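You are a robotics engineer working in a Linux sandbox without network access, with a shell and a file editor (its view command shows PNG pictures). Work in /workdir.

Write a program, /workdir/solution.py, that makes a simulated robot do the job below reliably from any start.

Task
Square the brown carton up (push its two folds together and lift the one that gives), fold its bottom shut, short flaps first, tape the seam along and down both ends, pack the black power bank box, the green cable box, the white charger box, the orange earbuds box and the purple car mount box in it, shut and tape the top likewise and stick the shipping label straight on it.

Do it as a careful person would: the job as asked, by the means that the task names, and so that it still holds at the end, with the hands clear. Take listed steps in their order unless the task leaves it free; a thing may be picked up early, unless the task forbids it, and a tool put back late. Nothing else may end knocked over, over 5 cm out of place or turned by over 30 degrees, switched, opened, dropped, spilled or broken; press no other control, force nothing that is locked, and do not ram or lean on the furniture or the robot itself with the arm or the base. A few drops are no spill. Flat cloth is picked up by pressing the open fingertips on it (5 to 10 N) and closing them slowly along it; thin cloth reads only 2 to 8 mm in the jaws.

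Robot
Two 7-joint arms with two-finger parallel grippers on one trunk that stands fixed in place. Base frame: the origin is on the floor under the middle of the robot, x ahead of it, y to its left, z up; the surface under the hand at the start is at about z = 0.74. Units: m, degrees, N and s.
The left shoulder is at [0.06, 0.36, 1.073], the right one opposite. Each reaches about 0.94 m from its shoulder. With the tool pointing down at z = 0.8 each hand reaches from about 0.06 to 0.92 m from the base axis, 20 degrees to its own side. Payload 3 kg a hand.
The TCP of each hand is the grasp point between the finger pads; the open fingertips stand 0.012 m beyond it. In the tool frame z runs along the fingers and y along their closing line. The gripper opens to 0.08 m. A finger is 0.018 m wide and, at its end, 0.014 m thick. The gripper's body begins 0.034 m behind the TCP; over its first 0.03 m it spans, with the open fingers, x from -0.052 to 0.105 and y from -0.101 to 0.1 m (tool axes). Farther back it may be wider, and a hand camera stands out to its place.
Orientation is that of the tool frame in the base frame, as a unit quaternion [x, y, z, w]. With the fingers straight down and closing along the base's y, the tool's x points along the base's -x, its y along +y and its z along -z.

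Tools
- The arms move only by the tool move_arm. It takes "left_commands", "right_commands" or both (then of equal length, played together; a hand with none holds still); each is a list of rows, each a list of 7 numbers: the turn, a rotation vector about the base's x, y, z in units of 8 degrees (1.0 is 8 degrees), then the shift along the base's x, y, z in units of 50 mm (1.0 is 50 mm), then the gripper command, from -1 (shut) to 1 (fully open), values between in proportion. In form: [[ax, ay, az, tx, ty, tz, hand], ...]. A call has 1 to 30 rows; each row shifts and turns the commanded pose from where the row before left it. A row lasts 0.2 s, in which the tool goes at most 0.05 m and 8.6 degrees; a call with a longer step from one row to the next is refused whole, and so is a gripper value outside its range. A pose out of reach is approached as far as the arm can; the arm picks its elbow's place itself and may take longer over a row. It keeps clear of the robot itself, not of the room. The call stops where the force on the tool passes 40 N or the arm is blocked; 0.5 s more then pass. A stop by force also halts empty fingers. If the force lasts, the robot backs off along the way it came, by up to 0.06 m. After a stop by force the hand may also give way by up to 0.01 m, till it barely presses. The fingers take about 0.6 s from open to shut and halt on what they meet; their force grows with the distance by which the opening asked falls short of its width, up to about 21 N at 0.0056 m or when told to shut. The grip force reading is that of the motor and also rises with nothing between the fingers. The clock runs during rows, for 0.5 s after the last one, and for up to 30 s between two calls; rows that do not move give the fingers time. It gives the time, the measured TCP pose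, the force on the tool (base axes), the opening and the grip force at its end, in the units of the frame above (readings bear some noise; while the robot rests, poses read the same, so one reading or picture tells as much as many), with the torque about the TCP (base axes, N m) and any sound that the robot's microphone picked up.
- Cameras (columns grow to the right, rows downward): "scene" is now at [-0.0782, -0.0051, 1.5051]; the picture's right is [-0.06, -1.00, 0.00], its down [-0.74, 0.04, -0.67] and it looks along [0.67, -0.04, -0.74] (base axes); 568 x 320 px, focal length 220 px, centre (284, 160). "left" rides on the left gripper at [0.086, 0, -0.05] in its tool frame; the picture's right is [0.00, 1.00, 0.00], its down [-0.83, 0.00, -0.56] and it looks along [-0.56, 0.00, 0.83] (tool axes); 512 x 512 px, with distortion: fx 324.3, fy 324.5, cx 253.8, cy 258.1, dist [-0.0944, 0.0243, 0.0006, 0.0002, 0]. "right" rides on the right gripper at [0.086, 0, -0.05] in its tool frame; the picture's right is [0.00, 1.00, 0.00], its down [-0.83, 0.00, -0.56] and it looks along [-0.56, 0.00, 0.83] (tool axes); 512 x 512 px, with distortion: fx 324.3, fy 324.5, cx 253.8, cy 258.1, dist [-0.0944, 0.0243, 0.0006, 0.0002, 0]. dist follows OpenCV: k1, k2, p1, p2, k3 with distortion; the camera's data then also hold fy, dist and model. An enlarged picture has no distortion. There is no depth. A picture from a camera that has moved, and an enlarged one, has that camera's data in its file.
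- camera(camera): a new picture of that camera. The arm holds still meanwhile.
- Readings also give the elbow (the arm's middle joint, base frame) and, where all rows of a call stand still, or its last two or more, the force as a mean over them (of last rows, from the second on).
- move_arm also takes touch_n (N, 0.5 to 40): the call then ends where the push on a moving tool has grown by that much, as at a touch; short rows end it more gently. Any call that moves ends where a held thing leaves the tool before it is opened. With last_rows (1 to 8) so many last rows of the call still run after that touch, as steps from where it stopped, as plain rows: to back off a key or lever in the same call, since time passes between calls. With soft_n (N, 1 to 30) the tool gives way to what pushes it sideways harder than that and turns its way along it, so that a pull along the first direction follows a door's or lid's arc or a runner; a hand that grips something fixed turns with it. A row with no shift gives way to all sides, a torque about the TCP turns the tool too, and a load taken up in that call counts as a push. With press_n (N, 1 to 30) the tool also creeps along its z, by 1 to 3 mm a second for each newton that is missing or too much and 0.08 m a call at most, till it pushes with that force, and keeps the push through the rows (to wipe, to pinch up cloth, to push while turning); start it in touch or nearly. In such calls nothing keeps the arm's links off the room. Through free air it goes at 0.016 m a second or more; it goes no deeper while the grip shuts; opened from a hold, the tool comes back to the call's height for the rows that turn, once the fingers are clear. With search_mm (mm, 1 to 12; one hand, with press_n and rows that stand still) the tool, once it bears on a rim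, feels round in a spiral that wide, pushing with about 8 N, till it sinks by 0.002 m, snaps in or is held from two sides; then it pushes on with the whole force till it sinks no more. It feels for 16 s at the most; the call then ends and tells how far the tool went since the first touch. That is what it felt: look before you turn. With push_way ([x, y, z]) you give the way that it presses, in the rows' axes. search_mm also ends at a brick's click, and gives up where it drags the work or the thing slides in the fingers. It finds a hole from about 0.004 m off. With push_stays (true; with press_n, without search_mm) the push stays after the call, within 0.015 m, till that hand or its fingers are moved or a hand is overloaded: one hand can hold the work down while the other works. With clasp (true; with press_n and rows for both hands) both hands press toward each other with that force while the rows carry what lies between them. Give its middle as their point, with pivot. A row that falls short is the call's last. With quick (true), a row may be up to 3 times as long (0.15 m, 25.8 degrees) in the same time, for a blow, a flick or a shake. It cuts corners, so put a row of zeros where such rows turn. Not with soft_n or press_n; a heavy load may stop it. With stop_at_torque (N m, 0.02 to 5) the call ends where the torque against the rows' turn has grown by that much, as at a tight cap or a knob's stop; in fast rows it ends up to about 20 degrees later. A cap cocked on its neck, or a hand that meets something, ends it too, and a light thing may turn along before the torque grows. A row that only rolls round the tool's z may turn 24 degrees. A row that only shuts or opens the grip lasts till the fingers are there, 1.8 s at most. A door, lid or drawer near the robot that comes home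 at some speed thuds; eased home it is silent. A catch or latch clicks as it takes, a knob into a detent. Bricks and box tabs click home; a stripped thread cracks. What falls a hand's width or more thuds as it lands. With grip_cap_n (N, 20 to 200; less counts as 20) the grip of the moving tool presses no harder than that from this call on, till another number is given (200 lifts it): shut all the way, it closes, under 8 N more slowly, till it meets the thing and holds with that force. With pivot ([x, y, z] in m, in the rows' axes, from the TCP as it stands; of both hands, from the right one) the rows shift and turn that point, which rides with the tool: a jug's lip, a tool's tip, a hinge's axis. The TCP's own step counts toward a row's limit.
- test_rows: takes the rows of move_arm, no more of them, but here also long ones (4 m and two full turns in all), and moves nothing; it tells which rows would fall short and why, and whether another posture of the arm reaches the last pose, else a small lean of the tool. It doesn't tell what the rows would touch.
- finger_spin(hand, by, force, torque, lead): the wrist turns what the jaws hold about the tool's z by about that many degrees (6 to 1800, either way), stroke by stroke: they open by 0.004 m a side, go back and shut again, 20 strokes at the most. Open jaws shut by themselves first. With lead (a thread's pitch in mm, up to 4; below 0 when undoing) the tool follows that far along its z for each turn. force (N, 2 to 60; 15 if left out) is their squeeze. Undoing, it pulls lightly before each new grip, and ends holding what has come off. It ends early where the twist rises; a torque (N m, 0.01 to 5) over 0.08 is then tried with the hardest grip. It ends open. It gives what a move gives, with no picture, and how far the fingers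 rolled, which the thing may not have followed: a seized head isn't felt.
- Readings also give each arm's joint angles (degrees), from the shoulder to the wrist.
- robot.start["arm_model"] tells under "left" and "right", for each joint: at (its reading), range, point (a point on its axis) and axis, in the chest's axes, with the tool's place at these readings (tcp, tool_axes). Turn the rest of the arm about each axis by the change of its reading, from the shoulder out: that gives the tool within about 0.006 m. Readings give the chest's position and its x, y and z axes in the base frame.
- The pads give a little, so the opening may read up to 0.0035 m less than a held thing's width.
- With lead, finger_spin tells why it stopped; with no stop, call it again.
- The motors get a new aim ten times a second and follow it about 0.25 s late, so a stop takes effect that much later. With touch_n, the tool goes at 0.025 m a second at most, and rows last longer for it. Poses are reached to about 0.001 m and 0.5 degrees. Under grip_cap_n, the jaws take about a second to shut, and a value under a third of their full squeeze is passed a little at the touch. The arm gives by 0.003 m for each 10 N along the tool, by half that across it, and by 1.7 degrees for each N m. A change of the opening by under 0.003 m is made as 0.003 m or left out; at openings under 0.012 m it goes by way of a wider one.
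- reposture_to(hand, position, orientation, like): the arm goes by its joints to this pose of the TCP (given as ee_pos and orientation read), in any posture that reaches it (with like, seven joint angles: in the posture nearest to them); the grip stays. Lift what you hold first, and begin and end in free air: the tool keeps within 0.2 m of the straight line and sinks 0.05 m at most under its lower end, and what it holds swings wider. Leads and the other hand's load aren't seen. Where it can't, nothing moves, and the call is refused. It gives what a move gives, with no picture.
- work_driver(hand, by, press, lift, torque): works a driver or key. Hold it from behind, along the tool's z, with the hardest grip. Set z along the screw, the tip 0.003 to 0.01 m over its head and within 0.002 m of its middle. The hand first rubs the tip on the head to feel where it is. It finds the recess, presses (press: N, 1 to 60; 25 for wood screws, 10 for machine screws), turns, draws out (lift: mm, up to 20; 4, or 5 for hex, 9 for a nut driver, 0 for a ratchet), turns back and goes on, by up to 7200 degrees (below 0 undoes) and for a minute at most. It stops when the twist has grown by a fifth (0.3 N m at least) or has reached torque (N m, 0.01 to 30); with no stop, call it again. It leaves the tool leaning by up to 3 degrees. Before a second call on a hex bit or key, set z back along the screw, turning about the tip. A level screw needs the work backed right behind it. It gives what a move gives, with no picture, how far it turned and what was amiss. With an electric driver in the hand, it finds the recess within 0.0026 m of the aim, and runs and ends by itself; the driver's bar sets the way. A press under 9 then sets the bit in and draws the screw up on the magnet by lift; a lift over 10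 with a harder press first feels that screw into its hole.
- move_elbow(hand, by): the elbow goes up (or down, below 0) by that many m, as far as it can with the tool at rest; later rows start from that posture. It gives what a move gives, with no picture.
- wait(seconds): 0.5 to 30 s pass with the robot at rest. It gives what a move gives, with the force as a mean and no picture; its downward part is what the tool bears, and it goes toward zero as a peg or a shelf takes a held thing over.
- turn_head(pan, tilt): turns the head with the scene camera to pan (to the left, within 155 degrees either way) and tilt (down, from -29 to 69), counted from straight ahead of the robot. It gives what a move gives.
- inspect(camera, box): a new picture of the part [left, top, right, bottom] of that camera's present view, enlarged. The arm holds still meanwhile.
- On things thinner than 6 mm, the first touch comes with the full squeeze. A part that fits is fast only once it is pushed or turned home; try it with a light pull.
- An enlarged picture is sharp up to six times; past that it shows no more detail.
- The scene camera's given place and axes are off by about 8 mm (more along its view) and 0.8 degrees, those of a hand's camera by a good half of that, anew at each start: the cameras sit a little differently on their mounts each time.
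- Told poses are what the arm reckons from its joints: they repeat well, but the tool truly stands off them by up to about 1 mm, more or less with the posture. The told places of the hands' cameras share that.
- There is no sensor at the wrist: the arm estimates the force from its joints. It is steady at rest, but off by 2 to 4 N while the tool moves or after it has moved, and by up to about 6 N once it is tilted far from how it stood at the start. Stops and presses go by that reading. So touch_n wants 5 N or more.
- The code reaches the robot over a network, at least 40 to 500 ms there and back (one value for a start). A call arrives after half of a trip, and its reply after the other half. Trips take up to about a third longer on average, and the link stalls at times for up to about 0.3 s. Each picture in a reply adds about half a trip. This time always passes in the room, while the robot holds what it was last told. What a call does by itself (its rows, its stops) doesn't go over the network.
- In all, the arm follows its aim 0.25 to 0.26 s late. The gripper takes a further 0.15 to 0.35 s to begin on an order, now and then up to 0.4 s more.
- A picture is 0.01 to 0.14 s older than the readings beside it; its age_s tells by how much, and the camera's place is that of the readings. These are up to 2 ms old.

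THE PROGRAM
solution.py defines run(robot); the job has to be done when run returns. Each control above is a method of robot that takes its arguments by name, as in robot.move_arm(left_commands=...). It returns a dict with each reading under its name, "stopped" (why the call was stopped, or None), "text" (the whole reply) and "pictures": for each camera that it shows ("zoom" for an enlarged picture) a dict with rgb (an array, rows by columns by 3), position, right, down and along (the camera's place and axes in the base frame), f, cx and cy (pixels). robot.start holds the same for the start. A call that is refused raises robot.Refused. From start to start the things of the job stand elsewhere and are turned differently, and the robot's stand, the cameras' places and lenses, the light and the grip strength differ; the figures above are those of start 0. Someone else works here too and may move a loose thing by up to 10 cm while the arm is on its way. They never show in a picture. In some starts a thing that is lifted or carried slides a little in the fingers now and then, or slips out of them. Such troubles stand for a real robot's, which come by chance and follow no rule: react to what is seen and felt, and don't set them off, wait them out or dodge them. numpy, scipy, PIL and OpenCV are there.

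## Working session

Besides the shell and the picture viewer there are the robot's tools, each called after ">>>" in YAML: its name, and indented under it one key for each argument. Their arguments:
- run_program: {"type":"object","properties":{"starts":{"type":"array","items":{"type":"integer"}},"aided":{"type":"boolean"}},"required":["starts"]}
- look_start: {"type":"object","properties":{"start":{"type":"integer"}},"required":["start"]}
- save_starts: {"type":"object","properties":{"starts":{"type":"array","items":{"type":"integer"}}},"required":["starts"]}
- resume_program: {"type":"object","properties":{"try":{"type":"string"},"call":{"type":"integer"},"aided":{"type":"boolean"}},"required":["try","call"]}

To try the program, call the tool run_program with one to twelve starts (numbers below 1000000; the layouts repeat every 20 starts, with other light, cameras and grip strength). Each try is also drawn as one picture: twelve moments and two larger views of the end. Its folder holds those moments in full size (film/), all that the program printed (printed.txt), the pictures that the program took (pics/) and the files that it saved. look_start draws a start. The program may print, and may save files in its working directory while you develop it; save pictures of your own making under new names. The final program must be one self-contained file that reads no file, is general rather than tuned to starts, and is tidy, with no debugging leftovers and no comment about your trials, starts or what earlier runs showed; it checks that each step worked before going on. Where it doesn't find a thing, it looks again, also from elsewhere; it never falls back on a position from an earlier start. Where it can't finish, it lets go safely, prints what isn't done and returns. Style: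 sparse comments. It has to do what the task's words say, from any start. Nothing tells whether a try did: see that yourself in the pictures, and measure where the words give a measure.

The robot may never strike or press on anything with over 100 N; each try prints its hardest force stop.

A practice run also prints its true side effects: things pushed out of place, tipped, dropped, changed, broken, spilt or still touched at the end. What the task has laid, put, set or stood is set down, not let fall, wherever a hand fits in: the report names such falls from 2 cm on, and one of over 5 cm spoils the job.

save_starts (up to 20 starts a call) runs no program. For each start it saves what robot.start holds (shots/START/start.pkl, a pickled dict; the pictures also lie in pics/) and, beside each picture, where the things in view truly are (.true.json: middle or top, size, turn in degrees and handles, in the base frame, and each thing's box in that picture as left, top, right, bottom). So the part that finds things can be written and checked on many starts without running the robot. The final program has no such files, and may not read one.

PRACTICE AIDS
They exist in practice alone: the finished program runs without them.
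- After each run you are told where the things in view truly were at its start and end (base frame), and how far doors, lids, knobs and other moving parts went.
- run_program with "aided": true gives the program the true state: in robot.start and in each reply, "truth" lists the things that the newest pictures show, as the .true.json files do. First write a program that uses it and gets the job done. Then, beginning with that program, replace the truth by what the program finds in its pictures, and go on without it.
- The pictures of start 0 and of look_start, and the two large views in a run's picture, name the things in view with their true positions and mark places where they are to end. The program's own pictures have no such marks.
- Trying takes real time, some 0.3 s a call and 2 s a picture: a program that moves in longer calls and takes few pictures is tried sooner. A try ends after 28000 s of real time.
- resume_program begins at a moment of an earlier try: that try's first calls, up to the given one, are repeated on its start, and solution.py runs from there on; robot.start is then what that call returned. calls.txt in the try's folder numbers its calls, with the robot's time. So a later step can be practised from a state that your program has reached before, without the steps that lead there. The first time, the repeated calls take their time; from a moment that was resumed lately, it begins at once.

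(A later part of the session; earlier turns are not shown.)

```bash
cd /workdir; sed -n 240,470p dev/job.py
```

```text
            self.move(right=stand(0.017, self.droop), speed=0.03, rest=2)
            self.move(right=stand(0.017, -12), spin=25, rest=2)
            self.move(right=stand(0.04, -12), speed=0.05, rest=1)
            self.see_gun(); self.joints()
        self.move(right=stand(self.K[2, 3] - TABLE + 0.06, self.droop))
        self.move(right=self.gun(0.16, 0.05, 15)); self.joints(); self.see_gun()

    def lean_on(self, T, force):
        """Brings the left hand down at T until it presses with about that force."""
        self.move(shifted(T, 0.003 * Z), speed=0.06, rest=3)
        for _ in range(4):
            lack = force - self.push('left')[2]
            if abs(lack) < 3:
                break
            self.move(shifted(self.cmd['left'], -np.clip(lack / 3000, -0.005, 0.005) * Z), speed=0.03, rest=3)

    def track(self, *marks, speed=0.035, say=True, **opts):
        """Leads the roller through marks (x, z, normal, lean, twist, clear, yaw); x, z is a point on the carton."""
        marks = [np.r_[m, [0] * (7 - len(m))] for m in marks]
        way = []
        for a, b in zip([self.mark] + marks, marks):
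            n = int(max(abs(b - a)[2] / 15, abs(b - a)[3] / 5)) + 1
            for x, z, normal, lean, twist, clear, yaw in np.linspace(a, b, n + 1)[1:]:
                way.append((x + (0.01 + clear) * sind(normal), z + (0.01 + clear) * cosd(normal), lean, twist, yaw))
        self.mark = marks[-1]
        return self.roll(*way, speed=speed, spin=26, say=say, **opts)

    def side_press(self, z):
        return self.K @ pose([0, 0.06, z + 0.005], aim([0, -sind(25), -cosd(25)], Y)) @ pose(-0.012 * Z)

    def tape(self):
        end, top = HALF[0], 0.0025
        self.roll((0.15, 0.02, 45), (0.14, -0.054, 45), speed=0.1, spin=35, say=False); self.joints()
        self.mark = np.array([end, -0.054, 90, 45, 0, 0.016, 0])
        self.track((end, -0.054, 90, 45, 1), say=False)
        for k, twist in enumerate(np.arange(3, 10)):
            if 'rip' in self.track((end, -0.054 + 0.002 * (k % 2), 90, 45, twist, 0, 2.5 * (-1) ** k), speed=0.02): break
        self.track((end, -0.045, 90, 45, twist + 0.3), (end, -0.015, 90, 40, twist + 1))
        self.track((end, top, 90, 25, twist + 1.5))
        self.track((end, top, 45, -18, twist + 2))
        self.track((end, top, 0, -20, twist + 1, -0.001))
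        self.track((0.05, top, 0, 0, twist + 1, -0.001), press_n=5, push_way=[0, 0, -1])
        self.track((0.058, top, 0, 5, 0, 0.012))
        self.tape2()

    def tape2(self):
        self.move(shifted(self.cmd['left'], 0.012 * Z), grip=dict(left=0.06), rest=2)
        self.cmd['left'] = self.K @ pose([-0.07, 0, 0.024], DOWN)
        self.cmd['left'] = self.tcp('left')
        self.lean_on(self.K @ pose([-0.07, 0, 0.012], DOWN), 12)
        goal = flat(min(0.62, self.edge + 0.275), min(0.07, self.side + 0.07), self.K[2, 3], 0)
        way = [between(self.K, goal, t) @ inv(self.K) for t in (0.33, 0.67, 1)]
        self.move(*[[T @ self.cmd[h] for T in way] for h in HANDS], speed=0.06, rest=2)
        self.K = goal
        self.move([shifted(self.cmd['left'], 0.04 * Z), self.local(self.cmd['left'], [0, 0.13, 0.04])])
        self.go(self.local(self.side_press(0.04), [-0.03, 0.07, 0]), grip=dict(left=0.07))
        self.locate()
        self.move(self.side_press(0.02))
        self.lean_on(self.side_press(0), 14)
        self.tape3()

    def tape3(self):
        end, top = HALF[0], 0.0025
        self.track((0.066, top, 0, 15, 0, 0.01), (0.066, top, 0, 15, -2), (0.02, top, 0, 22, -2.5))
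        self.track((-0.095, top, 0, 25, -3))
        self.track((-end, top, 0, 22, -3.2), (-end, top, -45, 8, -4), (-end, top, -90, -8, -4.5))
        self.track((-end, -0.005, -90, -22, -5), (-end, -0.012, -90, -38, -5.5))
        self.track((-end, -0.022, -90, -60, -6.5), (-end, -0.032, -90, -66, -7.2)); self.joints()
        self.track((-end, -0.06, -90, -62, -8)); self.joints()
        for lean in (-52, -47, -43, -39, -35):
            if 'snap' in self.track((-end, -0.06, -90, lean, -8)): break
        self.joints()
        self.roll((-0.15, -0.055, -40), (-0.15, 0.04, -35), speed=0.1)
        self.move([self.side_press(0.04), self.local(self.side_press(0.12), 0.1 * Y)])

    def return_gun(self):
        G = shifted(self.G, 0.02 * Y)
        self.move(right=self.local(self.cmd['right'], [0.1, -0.15, 0.03]))
        spot = G @ self.in_hand(3)
        self.go(right=shifted(spot, 0.12 * Z), over=self.K[2, 3] + 0.13)
        self.move(right=shifted(spot, 0.07 * Z), speed=0.1)
        self.move(right=spot, speed=0.04, rest=3)
        self.grip(right=0.05, rest=3)
        self.move(right=shifted(spot, 0.12 * Z), speed=0.1)
        self.shot('right'); t = self.truth['red tape gun']; print('gun', t['centre'], t['yaw'], t['tilt'])
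        self.G = flat(*t['centre'], t['yaw'])
        self.locate()

    def flip(self):
        begin, grasp = self.K @ pose([0, 0, -0.05]), (-0.06, 0.008, -20, 0)
        near = [self.clasp(s, begin, grasp, 0.05) for s in (1, -1)]
        self.go(*near, over=1.0, grip=dict(left=0.06, right=0.06)); self.joints()
        middle = flat(self.edge + 0.2, self.lane, TABLE + HALF[0], 0)
        self.tumble(begin, middle, grasp, (0.127, HALF[0]), 0.012)
        self.K = middle; self.record('onend'); self.carton()
        grasp = (-0.06, 0.05, -90, 8)
        self.pairs(self.clasp, *[(middle, (-0.06 * t, 0.06 - 0.01 * t, 70 - 160 * t, 8 * t), 0.035) for t in np.linspace(0, 1, 5)]); self.joints()
        end = flat(self.edge + 0.105, self.lane, TABLE + 0.0525, SKEW)
        self.tumble(middle, end, grasp, (HALF[0], 0.0525), 0.012)
        self.move(*[self.local(self.cmd[h], [0, s * 0.03, 0.15]) for h, s in zip(HANDS, (1, -1))])
        self.K = end @ pose([0, 0, 0.0505])
        self.locate()

    def inner_hand(self, s, a, lift=0):
        r, tilt = 0.062, np.interp(a, [0, 40], [10, 0])
        p = [0, s * (0.068 + r * sind(a) - 0.002 * cosd(a)), r * cosd(a) + 0.002 * sind(a) + lift]
        return self.K @ pose(p, turn(X, -s * tilt) @ aim(-Z, s * Y)) @ pose(-0.012 * Z)

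    def splay(self):
        self.go(*[self.inner_hand(s, -7, 0.045) for s in (1, -1)], over=0.98, grip=dict(left=0.06, right=0.06)); self.joints()
        self.pairs(self.inner_hand, (-7,), speed=0.1)
        self.pairs(self.inner_hand, *[(a,) for a in range(0, 71, 10)], speed=0.05, rest=5)
        self.pairs(self.inner_hand, (35, 0.01), (30, 0.07), speed=0.1)
        self.move(None, self.local(self.cmd['right'], [0, -0.2, 0.08]))
        self.locate()

    def in_carton(self, roll, z, x=0):
        return self.K @ pose([0.064 * sind(roll) + x, 0.018, z - 0.095], turn(Y, -roll) @ turn(X, PITCH) @ aim(-Z, Y))

    def pack(self):
        for name, (width, _, height, roll, level) in BOXES.items():
            t = self.truth[name]
            B = flat(*t['centre'][:2], t['foot_top_z'][1] + 0.002, t['yaw'] + 90)
            far = 1 if B[0, 3] > 0.6 else -1
            grasp = B @ pose(R=turn(Y, -far * PITCH) @ aim(-Z, far * X))
            self.go(shifted(grasp, 0.07 * Z), over=0.985, grip=dict(left=0.08))
            self.record('box', ['left']); t = self.truth[name]
            old, B = B, flat(*t['centre'][:2], t['foot_top_z'][1] + 0.002, t['yaw'] + 90); self.shift(name, old, B)
            grasp = B @ inv(old) @ grasp
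            self.move([shifted(grasp, 0.06 * Z), grasp], speed=0.1)
            self.grip(left=0, rest=2)
            self.move(shifted(grasp, 0.03 * Z), speed=0.08)
            self.go(self.in_carton(0, 0.23), over=0.985)
            self.record('carried', ['left']); print('   in hand', np.round(at(inv(self.tcp('left')), self.truth[name]['centre']), 3))
            if abs(self.gap('left') - width) > 0.006: raise Stuck('lost ' + name)
            z = level + 0.002 + (height + 0.002) * cosd(roll) + width / 2 * abs(sind(roll))
            self.move([self.in_carton(0, z + 0.04)], speed=0.12)
            self.move([self.in_carton(roll * k, z + 0.04 - 0.03 * k) for k in (0.33, 0.67, 1)] + [self.in_carton(roll, z)], speed=0.05, spin=25, rest=1)
            self.grip(left=0.08 if roll else width + 0.012, rest=1)
            if roll:
                top, back = max(level, 0.0) + height, -np.sign(roll) * 10
                self.move([self.in_carton(roll * k, top + 0.033) for k in (1, 0.5, 0)], speed=0.06, spin=25)
                self.grip(left=0)
                self.record('in', ['left']); print('   ', self.where(name))
                low = level + 0.028 if level > 0.02 else 0.027
                self.move([self.in_carton(back, top + 0.025), self.in_carton(back, low), self.in_carton(0, low)], speed=0.05)
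                for g in (0.022, 0.044, 0.066):
                    self.grip(left=g)
            self.move(self.in_carton(0, 0.23), grip=dict(left=0.05) if roll else None, speed=0.15)
            self.locate(); print('   ', self.where(name))

    def outer_hand(self, s, y, z):
        return self.K @ pose([0, s * y, z], turn(X, -s * np.interp(y, [0.05, 0.075], [12, 0])) @ aim(-Z, s * Y)) @ pose(-0.012 * Z)

    def unsplay(self):
        self.go(*[self.outer_hand(s, 0.15, 0.1) for s in (1, -1)], over=0.98, grip=dict(left=0.06, right=0.06)); self.joints()
        self.pairs(self.outer_hand, (0.15, 0.048), (0.135, 0.048), speed=0.1)
        self.pairs(self.outer_hand, (0.088, 0.05), (0.079, 0.05), speed=0.04, rest=5)
        self.pairs(self.outer_hand, (0.12, 0.05), (0.13, 0.12), speed=0.1)
        self.locate()

    def where(self, name):
        t = self.truth[name]
        return name, np.round(at(inv(self.K), t['centre']) + 0.095 * Z, 3).tolist(), round(t['yaw'] - yaw_of(self.K)), t['tilt'], t['call'] == self.calls

    def views(self, name):
        K = self.K
        self.look(name + '_near', 0.11); K = self.K
        self.go(self.lookpose(at(K, [0.16, 0.17, 0.16]), at(K, [0.06, 0, -0.03]), -Z), over=K[2, 3] + 0.16)
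        p = self.shot('left'); c = project(p, at(K, [0.1, 0, -0.02]))
        self.shot('left', name + '_far', [c[0] - 110, c[1] - 110, c[0] + 110, c[1] + 110])

    def pinch(self, frame, y, z, pitch, x=-0.05):
        return frame @ pose([x, y, z], aim([0, cosd(pitch), -sind(pitch)], -X))

    def take_label(self):
        t = self.truth['shipping label']
        L = flat(*t['centre'], t['yaw'] + 90)
        self.move(None, shifted(self.cmd['right'], [0, -0.2, 0.1]), grip=dict(right=0.04))
        self.record('label', ['scene', 'right'], L[:3, 3], 0.12); t = self.truth['shipping label']
        old, L = L, flat(*t['centre'], t['yaw'] + 90); self.shift('label', old, L)
        self.repose('right', self.pinch(L, -0.08, 0.12, 35), [-40, 20, 0, 120, 35, 90, -70])
        self.move(None, self.pinch(L, -0.08, 0.001, 35))
        self.move(None, [self.pinch(L, -0.031, 0.001, 35), self.pinch(L, -0.031, 0.011, 31)], speed=0.04, rest=1)
        self.grip(right=0, rest=3)
        self.move(None, self.pinch(L, -0.031, 0.06, 25), speed=0.04)
        self.move(None, self.pinch(L, -0.031, 0.14, 6), speed=0.1, rest=1)

    def stick_label(self):
        S = self.K @ pose([0, -0.03, 0.0025])
        def thumb(x, z): return S @ pose([x, 0, z + 0.012], DOWN)
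        self.move(None, [self.pinch(S, -0.06, 0.11, 6), self.pinch(S, -0.031, 0.05, 6)]); self.joints()
        self.go(thumb(0.04, 0.11), over=0.98, grip=dict(left=0.04))
        self.record('heldlabel', ['scene', 'left'], half=0.12); t = self.truth['shipping label']
        off = inv(S) @ flat(*t['centre'], t['yaw'] + 90); print('   label off', np.round(off[:3, 3], 3), yaw_of(off), t['tilt'])
        F = S @ inv(flat(*off[:2, 3], 0, yaw_of(off)))
        self.move(None, [self.pinch(F, -0.031, 0.05, 6), self.pinch(F, -0.031, 0.025, 6)], speed=0.03, rest=1)
        self.move(thumb(0.04, 0.01), speed=0.1)
        self.lean_on(thumb(0.04, 0), 8)
        self.move(None, self.pinch(F, -0.031, 0.031, 6), grip=dict(right=0.012), speed=0.01, rest=2)
        self.move(None, self.pinch(F, -0.065, 0.031, 6), speed=0.03, rest=1)
        self.move(None, self.pinch(F, -0.17, 0.1, 10))
        down = (inv(S) @ self.cmd['left'])[2, 3] - 0.012
        for gap, stations in ((0.04, (0.046, 0.023, 0, -0.023, -0.046)), (0.012, (-0.046, -0.015, 0.015, 0.046))):
            self.move(shifted(self.cmd['left'], 0.012 * Z), speed=0.06)
            self.grip(left=gap)
            for x in stations:
                self.move([thumb(x, 0.01), thumb(x, down)], speed=0.05, rest=2)
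                self.move(thumb(x, 0.01), speed=0.06)
        self.move(thumb(0.03, 0.16), grip=dict(left=0.08)); self.record('end', ['scene', 'left'], half=0.12)
        t = self.truth['shipping label']; print('   label', np.round(at(inv(self.K), t['centre']), 3), t['yaw'] + 90 - yaw_of(self.K), t['tilt'])

    STAGES = 'survey centre_blank open_blank stand_up fold_shorts fold_longs take_gun tape return_gun flip splay pack fold_shorts unsplay fold_longs take_gun tape return_gun take_label stick_label'.split()

    def chain(self, first=0, last=99):
        self.__dict__.setdefault('events', [])
        for k, name in list(enumerate(self.STAGES))[first:last + 1]:
            self.save(f's{k}')
            print('=====', k, name)
            try:
                getattr(self, name)()
            except (Stuck, self.robot.Refused) as e:
                print('\n' * 900, 'FAILED', k, name, e, self.events); return
        print('\n' * 1500, 'DONE', self.events)
```

View /workdir/start0/pics/000_scene.png

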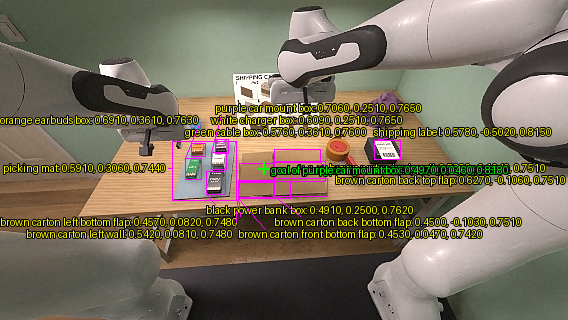

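```bash
cd /workdir/runs; grep -v '^\s*$' 087_start35/printed.txt | cut -c1-260 | tail -32; echo; grep -v '^\s*$' 087_start23/printed.txt | cut -c1-300 | tail -14
```

```text
   carton  [i [0.521, 0.199, 0.818] y-89.0 tNone] Btf=0 Bw=178 ftf=-0 lbf=0 lw=2 ltf=0 fbf=0 rtf=0
   flaps {} moved [-0.051  0.122] -79.0 True
== checkpoint s4 call 54
===== 4 fold_shorts
#56 t86  | l [0.517, 0.343, 1.025] e[-2, 2, 0] 0d F[0.3, -0.3, -0.8] g0.0/19 | r [0.522, 0.056, 1.026] e[-2, -1, 1] 0d F[1.0, 0.4, 0.1] g0.0/27 
   joints [-3, -12, 5, 140, 1, 53, -178] [1, 20, 45, 105, -16, 61, 52]
#57 t88 [0.131, 0.058] | l [0.517, 0.332, 0.987] e[-2, 2, 0] 0d F[0.9, 0.0, -0.7] g0.0/19 | r [0.521, 0.067, 0.988] e[-2, -1, 1] 0d F[1.5, -1.3, 0.7] g0.0/26 
#58 t90  | l [0.517, 0.332, 0.987] e[-2, 2, 0] 0d F[0.9, -0.1, -0.7] g29.9/0 | r [0.521, 0.067, 0.988] e[-2, -1, 1] 0d F[1.6, -1.2, 0.8] g29.9/0 
#59 t91  | l [0.517, 0.332, 0.987] e[-2, 2, 0] 0d F[1.0, 0.0, -0.5] g55.1/0 | r [0.521, 0.067, 0.988] e[-2, -1, 1] 0d F[1.6, -1.2, 0.8] g55.1/0 
#60 t92  | l [0.517, 0.332, 0.987] e[-2, 2, 0] 0d F[1.0, 0.0, -0.9] g80.1/0 | r [0.521, 0.067, 0.988] e[-2, -1, 1] 0d F[1.6, -1.2, 0.8] g80.1/0 
#61 t97 [0.127, -0.018] | l [0.517, 0.328, 0.911] e[-1, 2, 0] 0d F[0.0, 0.3, -0.8] g80.1/0 | r [0.521, 0.072, 0.913] e[-2, 0, 2] 0d F[0.2, -0.1, 1.9] g80.1/0 
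#62 t98 [0.127, 0.1] | l [0.518, 0.327, 1.028] e[-1, 1, -1] 0d F[0.7, 0.5, -1.1] g80.1/0 | r [0.521, 0.072, 1.03] e[-2, 0, 1] 0d F[1.4, 0.0, -0.8] g80.1/0 
#63 t100  | l [0.687, 0.33, 1.048] e[-1, 1, -1] 0d F[1.3, 1.0, 0.6] g80.1/0 | r [0.351, 0.069, 1.05] e[-2, 0, 1] 0d F[0.9, 0.2, -0.7] g80.1/0 
   carton  [ [0.565, 0.199, 0.742] y-89.0 t0] [i [0.521, 0.199, 0.818] y-89.0 tNone] Bw=178 Bbf=0 ftf=-0 lbf=0 lw=2 ltf=0 fbf=0
   flaps {} moved [0. 0.] 0.0 True
== checkpoint s5 call 66
===== 5 fold_longs
Traceback (most recent call last):
  File "solution.py", line 4, in run
    Job(robot).chain()
    ~~~~~~~~~~~~~~~~^^
  File "/workdir/dev/job.py", line 460, in chain
    getattr(self, name)()
    ~~~~~~~~~~~~~~~~~~~^^
  File "/workdir/dev/job.py", line 172, in fold_longs
    rest = self.flaps['right'] - 1
           ~~~~~~~~~~^^^^^^^^^
KeyError: 'right'

#51 t83 [0.035] | l [0.566, 0.046, 0.873] e[-1, 0, 1] 0d F[-2.0, 1.8, -3.0] g60.1/0 | r [0.52, -0.202, 0.873] e[-2, 0, 1] 0d F[3.2, 2.4, -0.1] g60.1/0 
   carton  [ [0.512, 0.006, 0.866] y170.0 t90] [i [0.499, -0.069, 0.911] y170.0 tNone] Bw=91 Btf=0 Bbf=0 ftf=0 lw=89 ltf=0 fbf=0 lbf=0
   flaps {'right': 0.0, 'left': 0.1} moved [-0.0012  0.0008] 0.0 True
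== checkpoint s4 call 54
===== 4 fold_shorts
#56 t92  | l [0.359, -0.044, 1.025] e[-1, 0, 0] 0d F[0.5, -1.2, -0.6] g0.0/26 | r [0.636, -0.093, 1.026] e[-3, 0, 1] 0d F[2.1, -0.3, 3.0] g0.0/27 
   joints [20, -6, 33, 131, 4, 54, -49] [15, 17, 11, 102, -3, 60, -53]
#57 t94 [0.131, 0.058] | l [0.37, -0.047, 0.987] e[0, 0, 0] 0d F[-2.7, 0.3, -3.2] g0.0/26 | r [0.626, -0.092, 0.988] e[-2, 0, 1] 0d F[2.3, 0.0, 1.8] g0.0/27 
#58 t95  | l [0.369, -0.047, 0.986] e[-1, 0, -1] 0d F[-4.9, 0.4, -3.6] g29.5/0 | r [0.626, -0.092, 0.988] e[-2, -1, 1] 0d F[4.6, -0.6, 1.2] g29.5/0 
#59 t96  | l [0.368, -0.046, 0.986] e[-2, 0, -1] 0d F[-5.8, 0.3, -3.8] g54.0/0 | r [0.627, -0.092, 0.988] e[-1, -1, 1] 0d F[5.0, -0.7, 0.7] g54.0/0 
#60 t98  | l [0.368, -0.046, 0.987] e[-2, 0, 0] 0d F[-6.7, 0.7, -3.1] g79.2/0 | r [0.627, -0.093, 0.988] e[-1, -1, 1] 1d F[6.8, -0.9, 0.1] g79.2/0 
#61 t99 [0.127, -0.018] | l [0.376, -0.048, 0.976] e[2, -1, 65] 0d F[-5.7, 0.7, -2.7] g79.6/0 | r [0.617, -0.09, 0.975] e[-7, 1, 64] 1d F[6.1, -0.5, 2.9] g79.6/0 {'left hand out of reach, approached as far as the arm can': 'row 2 (row 2: the arm would meet the other arm; short by 0.003 m and 0.0 deg
   joints [19, 2, 33, 132, -2, 47, -47] [12, 18, 15, 110, -6, 52, -50]
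 FAILED 4 fold_shorts row 2 (row 2: the arm would meet the other arm; short by 0.003 m and 0.0 degrees) []
```

```bash
cd /workdir/runs; for s in 38 24 23 20 29; do echo "--- $s"; grep -v '^\s*$' 087_start$s/printed.txt | sed -n '/===== 2/,/===== 3/p' | cut -c1-200 | grep -v checkpoint | sed -e 's/\[0\.[0-9]*, -\?0\.[0-9]*, 0\.[0-9]*\] e/e/g' ; done
```

```text
--- 38
===== 2 open_blank
#34 t42 [0, 0, 0, 0.008, 0.02] | l e[1, 0, 0] 0d F[0.9, 1.4, -0.6] g40.0/0 | r e[-1, -1, 2] 0d F[-1.3, 0.9, 0.7] g40.0/0 
#35 t44 [0, 0, 0, -0.001] | l e[1, 2, 0] 0d F[-0.7, 5.1, -0.7] g40.0/0 | r e[-1, -4, 1] 0d F[-0.1, -3.3, -0.9] g40.0/0 
#36 t46 [22, 13, 0, -0.001] | l e[2, 5, -1] 1d F[-2.0, 11.4, -2.3] g39.8/0 | r e[0, -6, 0] 0d F[-3.2, -12.2, -2.5] g40.0/1 
#37 t49 [60, 24] | l e[1, 2, 0] 0d F[-2.2, 7.2, -0.7] g40.0/0 | r e[-1, -4, 1] 0d F[-1.2, -5.1, 0.3] g40.0/0 
#39 t58 [134, 60, 0.5] | l e[2, 3, 1] 0d F[0.1, 5.6, -1.0] g40.0/0 | r e[0, -3, 0] 0d F[-2.2, -3.3, -1.6] g40.0/0 
#40 t61 [88, 76, 1] | l e[1, 0, 0] 0d F[-0.3, 1.9, 1.5] g40.0/0 | r e[-1, 0, 0] 0d F[-2.9, 2.8, -3.1] g40.0/1 
#41 t63  | l e[1, 0, -1] 0d F[-0.1, 0.1, -1.4] g40.0/0 | r e[-1, -1, 1] 0d F[-0.2, 3.2, -0.2] g40.0/0 
#42 t65  | l e[1, 0, -1] 0d F[0.8, 0.5, -2.5] g40.0/0 | r e[-2, -1, 0] 0d F[1.0, 3.5, -3.1] g40.0/0 
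   carton  [ [0.615, 0.096, 0.845] y-89.0 t68] [i [0.572, 0.024, 0.874] y-89.0 tNone] Bbf=0 Bw=112 Btf=0 fbf=0 lbf=0 lw=68 rw=68 ltf=0
===== 3 stand_up
--- 24
===== 2 open_blank
#34 t43 [0, 0, 0, 0.008, 0.02] | l e[0, 1, 2] 0d F[-1.0, 0.5, 1.7] g40.2/0 | r e[0, 2, 1] 0d F[-0.8, -0.5, 2.0] g40.2/0 
#35 t45 [0, 0, 0, -0.001] | l e[-1, 4, 1] 0d F[-1.7, 8.1, 0.9] g40.2/1 | r e[0, -2, -1] 0d F[0.4, -7.4, 3.2] g40.2/1 
#36 t48 [22, 13, 0, -0.001] | l e[0, 7, 0] 1d F[-1.2, 14.3, 0.2] g40.2/0 | r e[0, -5, -2] 0d F[0.5, -14.0, -1.0] g40.2/0 
#37 t50 [60, 24] | l e[0, 4, 2] 0d F[-1.7, 7.7, 2.3] g40.2/0 | r e[0, -2, 0] 0d F[0.5, -7.8, 3.0] g40.2/0 
#39 t59 [134, 60, 0.5] | l e[1, 3, 3] 0d F[-2.5, 6.0, 2.8] g40.2/0 | r e[0, -1, -2] 0d F[2.8, -4.7, -2.1] g40.2/0 
#40 t63 [88, 76, 1] | l e[-1, 1, 1] 0d F[-0.4, 0.9, 1.7] g40.2/0 | r e[0, 2, 0] 0d F[4.5, -0.4, -2.1] g40.2/0 
#41 t65  | l e[0, 1, 0] 0d F[-0.3, -0.8, -0.4] g40.2/0 | r e[-1, 2, -1] 0d F[2.5, 2.4, -1.0] g40.2/0 
#42 t66  | l e[-1, 1, 1] 0d F[-2.0, 0.0, -0.4] g40.2/0 | r e[-1, 2, -1] 0d F[3.3, 1.7, -0.9] g40.2/0 
   carton  [ [0.615, 0.197, 0.846] y-90.0 t69] [i [0.57, 0.126, 0.873] y-90.0 tNone] Bw=111 Btf=0 Bbf=0 lbf=0 fbf=0 lw=69 ltf=0 rw=69
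===== 3 stand_up
--- 23
===== 2 open_blank
#34 t43 [0, 0, 0, 0.008, 0.02] | l e[-1, -1, 1] 0d F[-1.6, 1.1, -0.8] g40.0/0 | r e[-2, 1, 1] 0d F[2.5, -0.1, 1.3] g40.0/0 
#35 t45 [0, 0, 0, -0.001] | l e[0, 2, 1] 0d F[-2.4, 8.1, -1.3] g40.0/1 | r e[-2, -2, 1] 0d F[2.2, -9.2, 3.7] g40.0/0 
#36 t48 [22, 13, 0, -0.001] | l e[0, 6, -1] 1d F[-0.2, 15.5, -1.8] g40.0/0 | r e[-2, -5, 0] 0d F[2.2, -16.5, -0.2] g40.0/0 
#37 t51 [60, 24] | l e[-1, 3, 1] 0d F[-0.5, 9.7, -1.2] g40.0/0 | r e[-2, -2, 2] 0d F[1.3, -10.8, 3.3] g40.0/0 
#39 t60 [134, 60, 0.5] | l e[1, 3, 2] 0d F[-1.2, 8.5, -1.0] g40.0/1 | r e[-1, -2, 0] 0d F[2.4, -7.4, -0.7] g40.0/0 
#40 t63 [88, 76, 1] | l e[-1, 0, 1] 0d F[-2.4, 2.7, 0.9] g40.0/0 | r e[-2, 1, 0] 0d F[2.4, 0.4, 2.0] g40.0/0 
#41 t65  | l e[0, 0, 0] 0d F[-2.2, -0.9, -1.6] g40.0/0 | r e[-2, 1, 0] 0d F[2.7, 0.8, -0.4] g40.0/0 
#42 t66  | l e[0, 0, 0] 0d F[-0.8, -0.9, -2.5] g40.0/0 | r e[-2, 0, -1] 0d F[2.2, 0.3, -0.8] g40.0/0 
   carton  [ [0.514, 0.046, 0.846] y-90.0 t69] [i [0.469, -0.026, 0.873] y-90.0 tNone] Bw=111 Btf=0 Bbf=0 lw=69 ltf=0 rw=69 fbf=0 lbf=0
===== 3 stand_up
--- 20
===== 2 open_blank
#34 t37 [0, 0, 0, 0.008, 0.02] | l e[0, -1, 2] 0d F[0.1, -0.9, 2.5] g40.0/0 | r e[-1, 0, 0] 0d F[0.6, 0.4, 0.0] g40.0/0 
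#35 t39 [0, 0, 0, -0.001] | l e[-1, 3, 0] 0d F[0.4, 8.5, 3.4] g40.0/0 | r e[0, -2, 0] 0d F[1.0, -9.0, 0.8] g40.0/1 
#36 t42 [22, 13, 0, -0.001] | l e[-1, 5, -1] 1d F[-0.4, 14.2, 3.9] g40.0/0 | r e[-1, -6, -1] 0d F[0.5, -14.7, -2.1] g40.0/1 
#37 t45 [60, 24] | l e[-1, 3, 0] 0d F[2.1, 8.3, 2.4] g40.0/0 | r e[-1, -3, 1] 0d F[0.3, -9.3, 3.7] g40.0/0 
#39 t53 [134, 60, 0.5] | l e[0, 3, 2] 0d F[0.5, 7.6, 6.0] g40.0/0 | r e[0, -2, -1] 0d F[0.4, -7.6, -2.2] g40.0/0 
#40 t56 [88, 76, 1] | l e[-1, 0, 1] 0d F[-0.2, 0.1, 3.9] g40.2/1 | r e[-1, 0, 0] 0d F[1.3, 0.5, 0.6] g40.0/0 
#41 t58  | l e[0, 0, 0] 0d F[0.0, 1.6, 3.1] g40.0/0 | r e[-1, 0, 0] 0d F[0.3, -1.3, -1.3] g40.0/0 
#42 t60  | l e[-1, 0, 0] 0d F[-0.4, -1.0, 1.7] g40.0/0 | r e[-1, 0, -1] 0d F[0.6, 0.0, -0.3] g40.0/0 
   carton  [ [0.512, 0.095, 0.845] y-90.0 t68] [i [0.468, 0.024, 0.873] y-90.0 tNone] Btf=0 Bw=112 lw=68 lbf=0 ltf=0 rw=68 Bbf=0 fbf=0
===== 3 stand_up
--- 29
===== 2 open_blank
#34 t40 [0, 0, 0, 0.008, 0.02] | l e[-1, -1, 1] 0d F[-0.5, 0.8, 0.3] g39.9/0 | r e[-2, 1, 1] 0d F[-0.5, -0.4, -0.3] g39.9/0 
#35 t42 [0, 0, 0, -0.001] | l e[-1, 2, 1] 0d F[-0.3, 7.9, 2.1] g39.9/0 | r e[-2, -4, 0] 0d F[-1.9, -9.5, 3.8] g39.9/0 
#36 t44 [22, 13, 0, -0.001] | l e[-2, 5, 0] 1d F[0.7, 15.6, 0.5] g39.9/0 | r e[-1, -7, -2] 1d F[-0.8, -14.9, -1.7] g39.9/0 
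#37 t47 [60, 24] | l e[-1, 2, 1] 0d F[0.0, 8.1, 2.1] g39.9/0 | r e[-1, -4, 1] 0d F[-1.4, -9.9, 6.1] g39.9/0 
#39 t56 [134, 60, 0.5] | l e[0, 3, 3] 0d F[-1.7, 6.8, 2.0] g39.9/0 | r e[-1, -3, -1] 1d F[0.7, -7.9, -0.1] g39.9/0 
#40 t59 [88, 76, 1] | l e[-1, 0, 1] 0d F[-1.2, 2.1, 4.0] g40.3/0 | r e[-1, 0, 0] 0d F[0.1, 1.2, 2.1] g39.9/0 
#41 t61  | l e[-1, -1, 1] 0d F[-1.1, -1.4, 1.0] g39.9/0 | r e[-1, 1, 0] 0d F[0.4, 2.5, 2.9] g39.9/0 
#42 t62  | l e[-1, -1, 0] 0d F[-0.2, -1.0, -0.2] g39.9/0 | r e[-2, 1, 0] 0d F[1.4, 2.6, 1.5] g39.9/0 
   carton  [ [0.512, 0.245, 0.844] y-90.0 t68] [i [0.467, 0.174, 0.874] y-90.0 tNone] lbf=0 Btf=0 Bw=112 fbf=0 lw=68 Bbf=0 ltf=0 rw=68
===== 3 stand_up
```

```bash
cd /workdir/runs; grep -v '^\s*$' 087_start35/printed.txt | sed -n '/===== 1/,/===== 3/p' | cut -c1-220; ls 087_start35 087_start35/film | head -60
```

```text
===== 1 centre_blank
#22 t29  | l [0.594, 0.237, 0.863] e[-1, 0, 1] 0d F[0.4, -1.8, 0.4] g39.9/0 | r [0.598, -0.003, 0.867] e[-1, 0, 2] 0d F[0.5, -1.1, 1.0] g39.9/0 
#26 t31 [0.05] | l [0.594, 0.238, 0.813] e[0, 1, 1] 0d F[0.2, -0.3, 1.0] g39.9/0 | r [0.598, -0.003, 0.817] e[-1, 0, 2] 0d F[-1.2, -0.3, -0.1] g39.9/0 
#27 t32 [0.008] | l [0.594, 0.237, 0.77] e[-1, 0, 0] 0d F[0.3, 0.2, -0.1] g39.9/0 | r [0.598, -0.003, 0.775] e[-1, 0, 2] 0d F[0.4, -0.1, 0.9] g39.9/0 
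#28 t33 [-0.003] | l [0.594, 0.238, 0.762] e[-1, 1, 3] 0d F[-2.1, 0.5, 7.6] g39.9/0 | r [0.598, -0.003, 0.764] e[-1, 0, 2] 0d F[1.3, -0.5, 4.5] g39.9/0 
#29 t35 [-0.003] | l [0.56, 0.24, 0.762] e[0, 0, 3] 0d F[1.9, -0.7, 5.8] g39.8/0 | r [0.559, -0.001, 0.765] e[-1, -1, 3] 0d F[4.4, 0.5, 3.5] g39.8/0 
#30 t36 [0.1] | l [0.559, 0.241, 0.862] e[-1, 1, 0] 0d F[-0.1, 0.1, -1.2] g39.9/0 | r [0.558, -0.0, 0.866] e[-2, 0, 1] 0d F[0.1, 0.2, -0.9] g39.9/0 
   off [0.005 0.   ] 1.0 True
== checkpoint s2 call 33
===== 2 open_blank
#34 t38 [0, 0, 0, 0.008, 0.02] | l [0.552, 0.323, 0.774] e[-1, 1, 0] 0d F[0.5, -1.0, -0.7] g39.9/0 | r [0.559, -0.078, 0.777] e[-1, 0, 2] 0d F[0.1, -0.2, 0.5] g39.9/0 
#35 t40 [0, 0, 0, -0.001] | l [0.552, 0.316, 0.754] e[-1, 3, 1] 0d F[0.3, 3.9, -0.4] g39.9/0 | r [0.558, -0.071, 0.757] e[-1, -2, 1] 0d F[1.4, -6.0, 0.9] g39.9/0 
#36 t43 [22, 13, 0, -0.001] | l [0.552, 0.308, 0.803] e[-1, 1, 0] 0d F[0.3, -0.4, -0.3] g39.9/0 | r [0.559, -0.068, 0.778] e[-1, -1, 2] 0d F[-0.3, -0.1, -2.7] g39.9/0 
#37 t46 [60, 24] | l [0.552, 0.297, 0.842] e[-1, 2, 0] 0d F[0.6, -0.9, 0.6] g39.9/0 | r [0.558, -0.042, 0.838] e[-2, 0, 1] 0d F[0.4, -1.4, -1.1] g39.9/0 
#39 t54 [134, 60, 0.5] | l [0.552, 0.274, 0.936] e[-1, 1, 1] 0d F[-1.3, -1.1, -1.4] g39.9/0 | r [0.556, 0.098, 0.889] e[-1, 0, 1] 0d F[-1.6, 1.3, -0.1] g39.9/0 
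#40 t57 [88, 76, 1] | l [0.553, 0.277, 0.965] e[-1, 1, 0] 0d F[0.1, 0.0, -0.2] g39.9/0 | r [0.557, 0.057, 0.774] e[-1, 0, 1] 0d F[0.1, 1.3, 1.1] g39.9/0 
#41 t59  | l [0.552, 0.326, 0.965] e[-1, 1, 0] 0d F[0.6, -1.5, -0.4] g39.9/0 | r [0.556, 0.027, 0.773] e[-1, 0, 1] 0d F[-0.2, 0.7, 0.6] g39.9/0 
#42 t60  | l [0.552, 0.367, 0.985] e[-1, 1, 0] 0d F[-0.2, -0.5, -0.7] g39.9/0 | r [0.555, 0.018, 0.913] e[-2, 0, 1] 0d F[-0.4, 0.7, 0.2] g39.9/0 
   carton  [ [0.565, 0.199, 0.742] y-89.0 t0] [i [0.521, 0.199, 0.818] y-89.0 tNone] Btf=0 Bw=178 Bbf=0 ftf=-0 lw=2 fbf=0
== checkpoint s3 call 45
===== 3 stand_up
087_start35:
calls.txt
ck_s0.pkl
ck_s1.pkl
ck_s2.pkl
ck_s3.pkl
ck_s4.pkl
ck_s5.pkl
film
film.png
pics
printed.txt
rec_001_survey.pkl
rec_003_survey.pkl
rec_004_survey.pkl
rec_005_survey.pkl
rec_007_survey.pkl
rec_010_survey.pkl
rec_013_survey.pkl
rec_016_survey.pkl
rec_019_survey.pkl
rec_022_blank.pkl
rec_030_blank.pkl
rec_042_tube.pkl
rec_051_stand_up.pkl
rec_063_fold_shorts.pkl
solution.py

087_start35/film:
00_0s.png
01_11s.png
02_24s.png
03_29s.png
04_35s.png
05_45s.png
06_52s.png
07_65s.png
08_72s.png
09_83s.png
10_97s.png
11_100s.png
```

```bash
cd /workdir/runs; grep -v '^\s*$' 087_start20/printed.txt | sed -n '/===== 7/,$p' | cut -c1-230
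```

```text
===== 7 tape
#103 [0.14, -0.054, 45.0] F[1.0, -0.7, -4.1] M-0.27 g22.1  
   joints [16, 8, 29, 132, -6, 41, 39] [-10, 52, 27, 86, 95, 63, 85]
#104 [0.1238, -0.054, 45.0, 1.0, 0.0] F[6.0, -0.8, -3.8] M-0.63 g22.1  
#105 [0.1238, -0.054, 45.0, 3.0, 2.5] F[6.9, -1.3, -3.2] M-0.75 g22.6  
#106 [0.1238, -0.052, 45.0, 4.0, -2.5] F[5.8, -1.8, -4.6] M-0.7 g22.9  
#107 [0.1238, -0.054, 45.0, 5.0, 2.5] F[7.1, -0.2, -1.8] M-0.63 g23.1  
#108 [0.1238, -0.052, 45.0, 6.0, -2.5] F[7.2, -0.6, -3.2] M-0.67 g23.6  
#109 [0.1238, -0.054, 45.0, 7.0, 2.5] F[7.0, -0.7, -2.9] M-0.74 g23.6  
#110 [0.1238, -0.052, 45.0, 8.0, -2.5] F[6.9, -0.6, -3.5] M-0.67 g23.8 rip 
#111 [0.1238, -0.015, 40.0, 9.0, 0.0] F[5.8, -0.8, -3.7] M-0.64 g24.1 rip, rip 
#112 [0.1238, 0.0025, 25.0, 9.5, 0.0] F[4.6, -0.7, -3.9] M-0.6 g24.0  
#113 [0.1209, 0.0096, -18.0, 10.0, 0.0] F[5.1, 0.4, -2.0] M-0.71 g24.4 rip 
#114 [0.1138, 0.0115, -20.0, 9.0, 0.0] F[6.3, -0.9, -2.1] M-0.68 g24.6  
#115 [0.05, 0.0115, 0.0, 9.0, 0.0] F[10.1, -1.7, 4.8] M-1.31 g30.3  
#116 [0.058, 0.0245, 5.0, 0.0, 0.0] F[3.3, 0.4, -2.9] M-0.26 g26.8  
#117 t193  | l [0.431, -0.005, 0.938] e[-2, 1, 0] 0d F[0.0, 1.2, 0.5] g60.0/0 
#118 t194  | l [0.435, -0.002, 0.932] e[1, 0, 0] 0d F[-0.2, 0.6, 4.9] g60.0/0 
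#119 t196  | l [0.435, -0.003, 0.932] e[1, 0, 3] 0d F[-1.7, 1.1, 9.8] g60.0/0 
#120 t200  | l [0.55, 0.07, 0.933] e[0, -1, 3] 0d F[-0.2, -1.5, 9.6] g59.8/0 | r [0.724, 0.065, 1.112] e[-2, 0, -3] 2d F[1.5, -0.4, -3.0] g22.1/21 
#121 t201  | l [0.55, 0.201, 0.969] e[0, 1, -1] 0d F[-0.1, -0.3, 2.8] g60.0/0 
#122 t206  | l [0.59, 0.206, 0.973] e[0, 1, 0] 0d F[1.3, 0.6, 2.1] g70.1/0 
   carton  [ [0.519, 0.148, 0.866] y-177.0 t90] [i [0.524, 0.072, 0.911] y-177.0 tNone] lw=90 lbf=90 ltf=0 rbf=90 Bbf=88 fbf=88 ftf=2
   flaps {'right': 88.0, 'left': 88.2} moved [-0.096  0.002] 3.0 True
#126 t208  | l [0.521, 0.138, 0.953] e[0, 1, 0] 0d F[-1.9, 0.3, 3.3] g70.1/0 
#127 t210  | l [0.521, 0.138, 0.935] e[1, 1, -1] 0d F[0.4, -1.0, 3.3] g70.1/0 
#128 t211  | l [0.521, 0.138, 0.934] e[1, 1, 2] 0d F[-0.8, 0.0, 7.6] g70.1/0 
#129 t212  | l [0.521, 0.138, 0.934] e[1, 1, 3] 0d F[-3.2, 0.1, 13.5] g70.1/0 
#130 [0.02, 0.0125, 22.0, -2.5, 0.0] F[0.9, 0.9, 0.8] M0.41 g24.1 rip, rip 
#131 [-0.095, 0.0125, 25.0, -3.0, 0.0] F[0.4, -0.4, -2.5] M0.14 g23.8 rip, rip, rip 
#132 [-0.1238, 0.0025, -8.0, -4.5, 0.0] F[0.2, -0.0, -3.4] M0.36 g22.6  
#133 [-0.1238, -0.012, -38.0, -5.5, 0.0] F[-0.1, 0.2, -4.2] M0.56 g23.6 snap, rip, snap 
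#134 [-0.1238, -0.032, -66.0, -7.2, 0.0] F[-1.9, -0.2, -3.0] M0.63 g24.8 rip 
   joints [-3, 4, 25, 139, 41, 33, -99] [-9, -4, 55, 162, 127, 82, -52]
#135 [-0.1238, -0.06, -62.0, -8.0, 0.0] F[-2.3, -0.2, -3.4] M0.59 g24.8  
   joints [-3, 4, 25, 139, 41, 33, -99] [-10, 4, 54, 160, 123, 80, -54]
#136 [-0.1238, -0.06, -52.0, -8.0, 0.0] F[0.2, -0.1, -3.5] M0.43 g24.8  
#137 [-0.1238, -0.06, -47.0, -8.0, 0.0] F[0.1, -0.8, -3.2] M0.26 g24.8  
#138 [-0.1238, -0.06, -43.0, -8.0, 0.0] F[-5.6, -1.1, -1.1] M0.41 g24.8  
#139 [-0.1238, -0.06, -39.0, -8.0, 0.0] F[-6.8, -1.1, 1.3] M0.44 g24.8  
#140 [-0.1238, -0.06, -35.0, -8.0, 0.0] F[-7.8, -2.3, 3.2] M0.44 g24.8  
   joints [-3, 4, 25, 139, 41, 33, -99] [-12, 0, 50, 154, 119, 82, -17]
#141 [-0.15, 0.04, -35.0] F[0.9, 0.0, -4.0] M0.18 g23.8  
#142 t253  | l [0.516, 0.238, 1.053] e[1, 1, 0] 0d F[0.1, 1.0, 3.8] g70.1/0 
== checkpoint s8 call 142
===== 8 return_gun
#143 t254  | r [0.406, -0.09, 1.149] e[-2, 0, -2] 2d F[1.9, 0.3, -3.5] g23.1/21 {'heard': 'snap'}
#144 t260  | r [0.566, -0.321, 0.893] e[-2, 1, -2] 2d F[0.5, -0.2, -3.7] g22.1/21 
#145 t261  | r [0.566, -0.322, 0.841] e[-2, 0, -3] 2d F[0.8, -0.2, -4.5] g22.1/21 
#146 t264  | r [0.567, -0.322, 0.776] e[-1, 0, 2] 2d F[-2.2, -1.4, 12.4] g22.1/21 
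#147 t267  | r [0.567, -0.323, 0.776] e[-1, 0, 2] 2d F[0.5, -0.5, 0.8] g49.9/0 
#148 t268  | r [0.566, -0.322, 0.892] e[-2, 1, -3] 2d F[-0.2, -0.7, -0.1] g49.9/0 
gun [0.612, -0.298, 0.769] 9.0 0
   carton  [ [0.525, 0.15, 0.866] y-174.0 t90] [i [0.533, 0.074, 0.911] y-174.0 tNone] lw=90 lbf=90 rw=90 rbf=90 Bbf=88 fbf=88
   flaps {'right': 87.9, 'left': 88.1} moved [0.0091 0.0015] 3.0 True
== checkpoint s9 call 152
===== 9 flip
#153 t276  | l [0.458, 0.209, 0.874] e[-1, 2, 0] 0d F[1.9, 1.9, 4.1] g60.0/0 | r [0.484, -0.072, 0.872] e[-4, 0, -3] 2d F[0.9, 0.5, 1.1] g60.0/0 
   joints [-15, 26, 6, 144, 86, 88, -9] [-31, 42, 42, 131, 79, 66, 0]
#154 t277 [0.005] | l [0.463, 0.164, 0.874] e[-1, 1, -1] 0d F[1.1, 2.8, 1.2] g60.0/0 | r [0.48, -0.028, 0.872] e[-4, 0, -3] 2d F[0.7, -0.1, 0.7] g60.0/0 
#155 t279 [-0.005] | l [0.464, 0.158, 0.875] e[0, 5, 0] 0d F[0.6, 14.3, 2.7] g60.0/0 | r [0.48, -0.022, 0.872] e[-2, -5, -3] 2d F[2.4, -9.2, 3.6] g60.0/0 
#156 t283 [-0.005] | l [0.588, 0.071, 0.923] e[0, 6, -3] 1d F[3.0, 12.5, -2.5] g61.1/2 | r [0.585, -0.11, 0.923] e[-3, -5, -3] 2d F[-0.1, -7.1, 3.3] g60.6/1 
   joints [-5, 32, 16, 120, 94, 78, 98] [-33, 40, 41, 121, 80, 68, 101]
#157 t284 [-0.005] | l [0.588, 0.072, 0.914] e[0, 6, 0] 0d F[1.5, 12.9, 3.2] g59.8/0 | r [0.586, -0.11, 0.911] e[-2, -4, -3] 2d F[2.7, -7.6, 4.7] g60.4/1 
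#158 t286 [0.035] | l [0.588, 0.107, 0.914] e[0, 2, 0] 0d F[1.7, 5.1, -0.2] g60.0/0 | r [0.585, -0.146, 0.91] e[-3, 0, -4] 2d F[1.0, 0.2, 0.5] g60.0/0 
   carton  [ [0.58, 0.058, 0.854] y-90.0 t90] [i [0.624, -0.019, 0.853] y-90.0 tNone] Btf=1 Bw=90 rtf=0 rw=90 rbf=90 Bbf=88 fbf=88 ftf=1
#162 t292 [0.035] | l [0.518, 0.108, 0.903] e[-1, 2, -1] 0d F[0.2, 3.0, 0.3] g60.0/0 | r [0.515, -0.146, 0.9] e[-3, 0, -3] 2d F[2.3, -1.0, 1.4] g60.0/0 
   joints [-8, 26, 15, 137, 101, 80, -74] [-46, 36, 48, 138, 86, 64, -72]
#163 t293 [0.005] | l [0.518, 0.077, 0.904] e[-1, 2, 0] 0d F[2.6, 2.5, 0.8] g60.0/0 | r [0.515, -0.115, 0.9] e[-4, 0, -4] 2d F[0.9, -0.7, 0.7] g60.0/0 
#164 t294 [-0.005] | l [0.518, 0.071, 0.904] e[0, 5, 0] 0d F[1.4, 11.9, 3.8] g59.5/0 | r [0.515, -0.11, 0.9] e[-3, -4, -4] 2d F[2.0, -8.3, 1.2] g60.1/0 
#165 t298 [-0.005] | l [0.549, 0.06, 0.866] e[0, 5, 0] 0d F[3.2, 8.8, 1.2] g60.1/0 | r [0.516, -0.116, 0.862] e[-3, -4, -4] 2d F[1.0, -6.6, 0.9] g60.1/0 
   joints [-3, 37, 16, 118, 82, 74, 27] [-42, 40, 50, 136, 91, 51, 15]
#166 t300 [-0.005] | l [0.55, 0.061, 0.856] e[1, 5, 2] 0d F[2.9, 11.0, 8.3] g59.8/0 | r [0.516, -0.117, 0.852] e[-3, -4, -2] 2d F[0.3, -7.8, 7.5] g59.8/0 
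#167 t301 [0.035] | l [0.556, 0.097, 0.854] e[-1, 2, 0] 0d F[1.3, 3.0, 1.5] g60.0/0 | r [0.509, -0.152, 0.851] e[-3, 0, -3] 2d F[1.5, 0.0, 1.4] g60.0/0 
#168 t303  | l [0.556, 0.127, 1.004] e[0, 2, 0] 0d F[1.7, 2.1, 0.5] g60.0/0 | r [0.508, -0.183, 1.0] e[-4, -1, -4] 2d F[2.0, -0.4, -0.3] g60.0/0 
   carton  [ [0.498, 0.058, 0.798] y-10.0 t92] [i [0.485, -0.015, 0.751] y-10.0 tNone] Btf=1 Bw=90 ltf=0 rtf=0 rw=90 fbf=88 ftf=1
   flaps {'right': 1.3, 'left': 1.1} moved [-0.0009  0.0049] 0.0 True
== checkpoint s10 call 171
===== 10 splay
#172 t310  | l [0.495, 0.047, 0.961] e[-1, 2, 0] 0d F[1.4, 0.2, 2.8] g60.0/0 | r [0.47, -0.074, 0.958] e[-5, 1, -3] 2d F[-1.6, -1.9, 0.1] g60.0/0 
   joints [8, 5, 26, 131, 11, 40, -74] [-41, -4, 74, 140, 19, 36, -59]
#173 t311 [-7] | l [0.496, 0.044, 0.932] e[1, 0, 16] 0d F[0.3, 1.1, 7.8] g60.1/0 | r [0.471, -0.075, 0.913] e[-4, 0, -3] 2d F[-0.4, 0.2, -0.6] g60.0/0 {'stopped': 'stopped in row 3 (left hand): the force on the tool passed its lim
   joints [9, 9, 25, 132, 9, 36, -73] [-35, 12, 67, 142, -7, 27, -41]
 FAILED 10 splay stopped in row 3 (left hand): the force on the tool passed its limit at 40 N (the readings are from after the stop); the commanded pose is now the measured one []
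```

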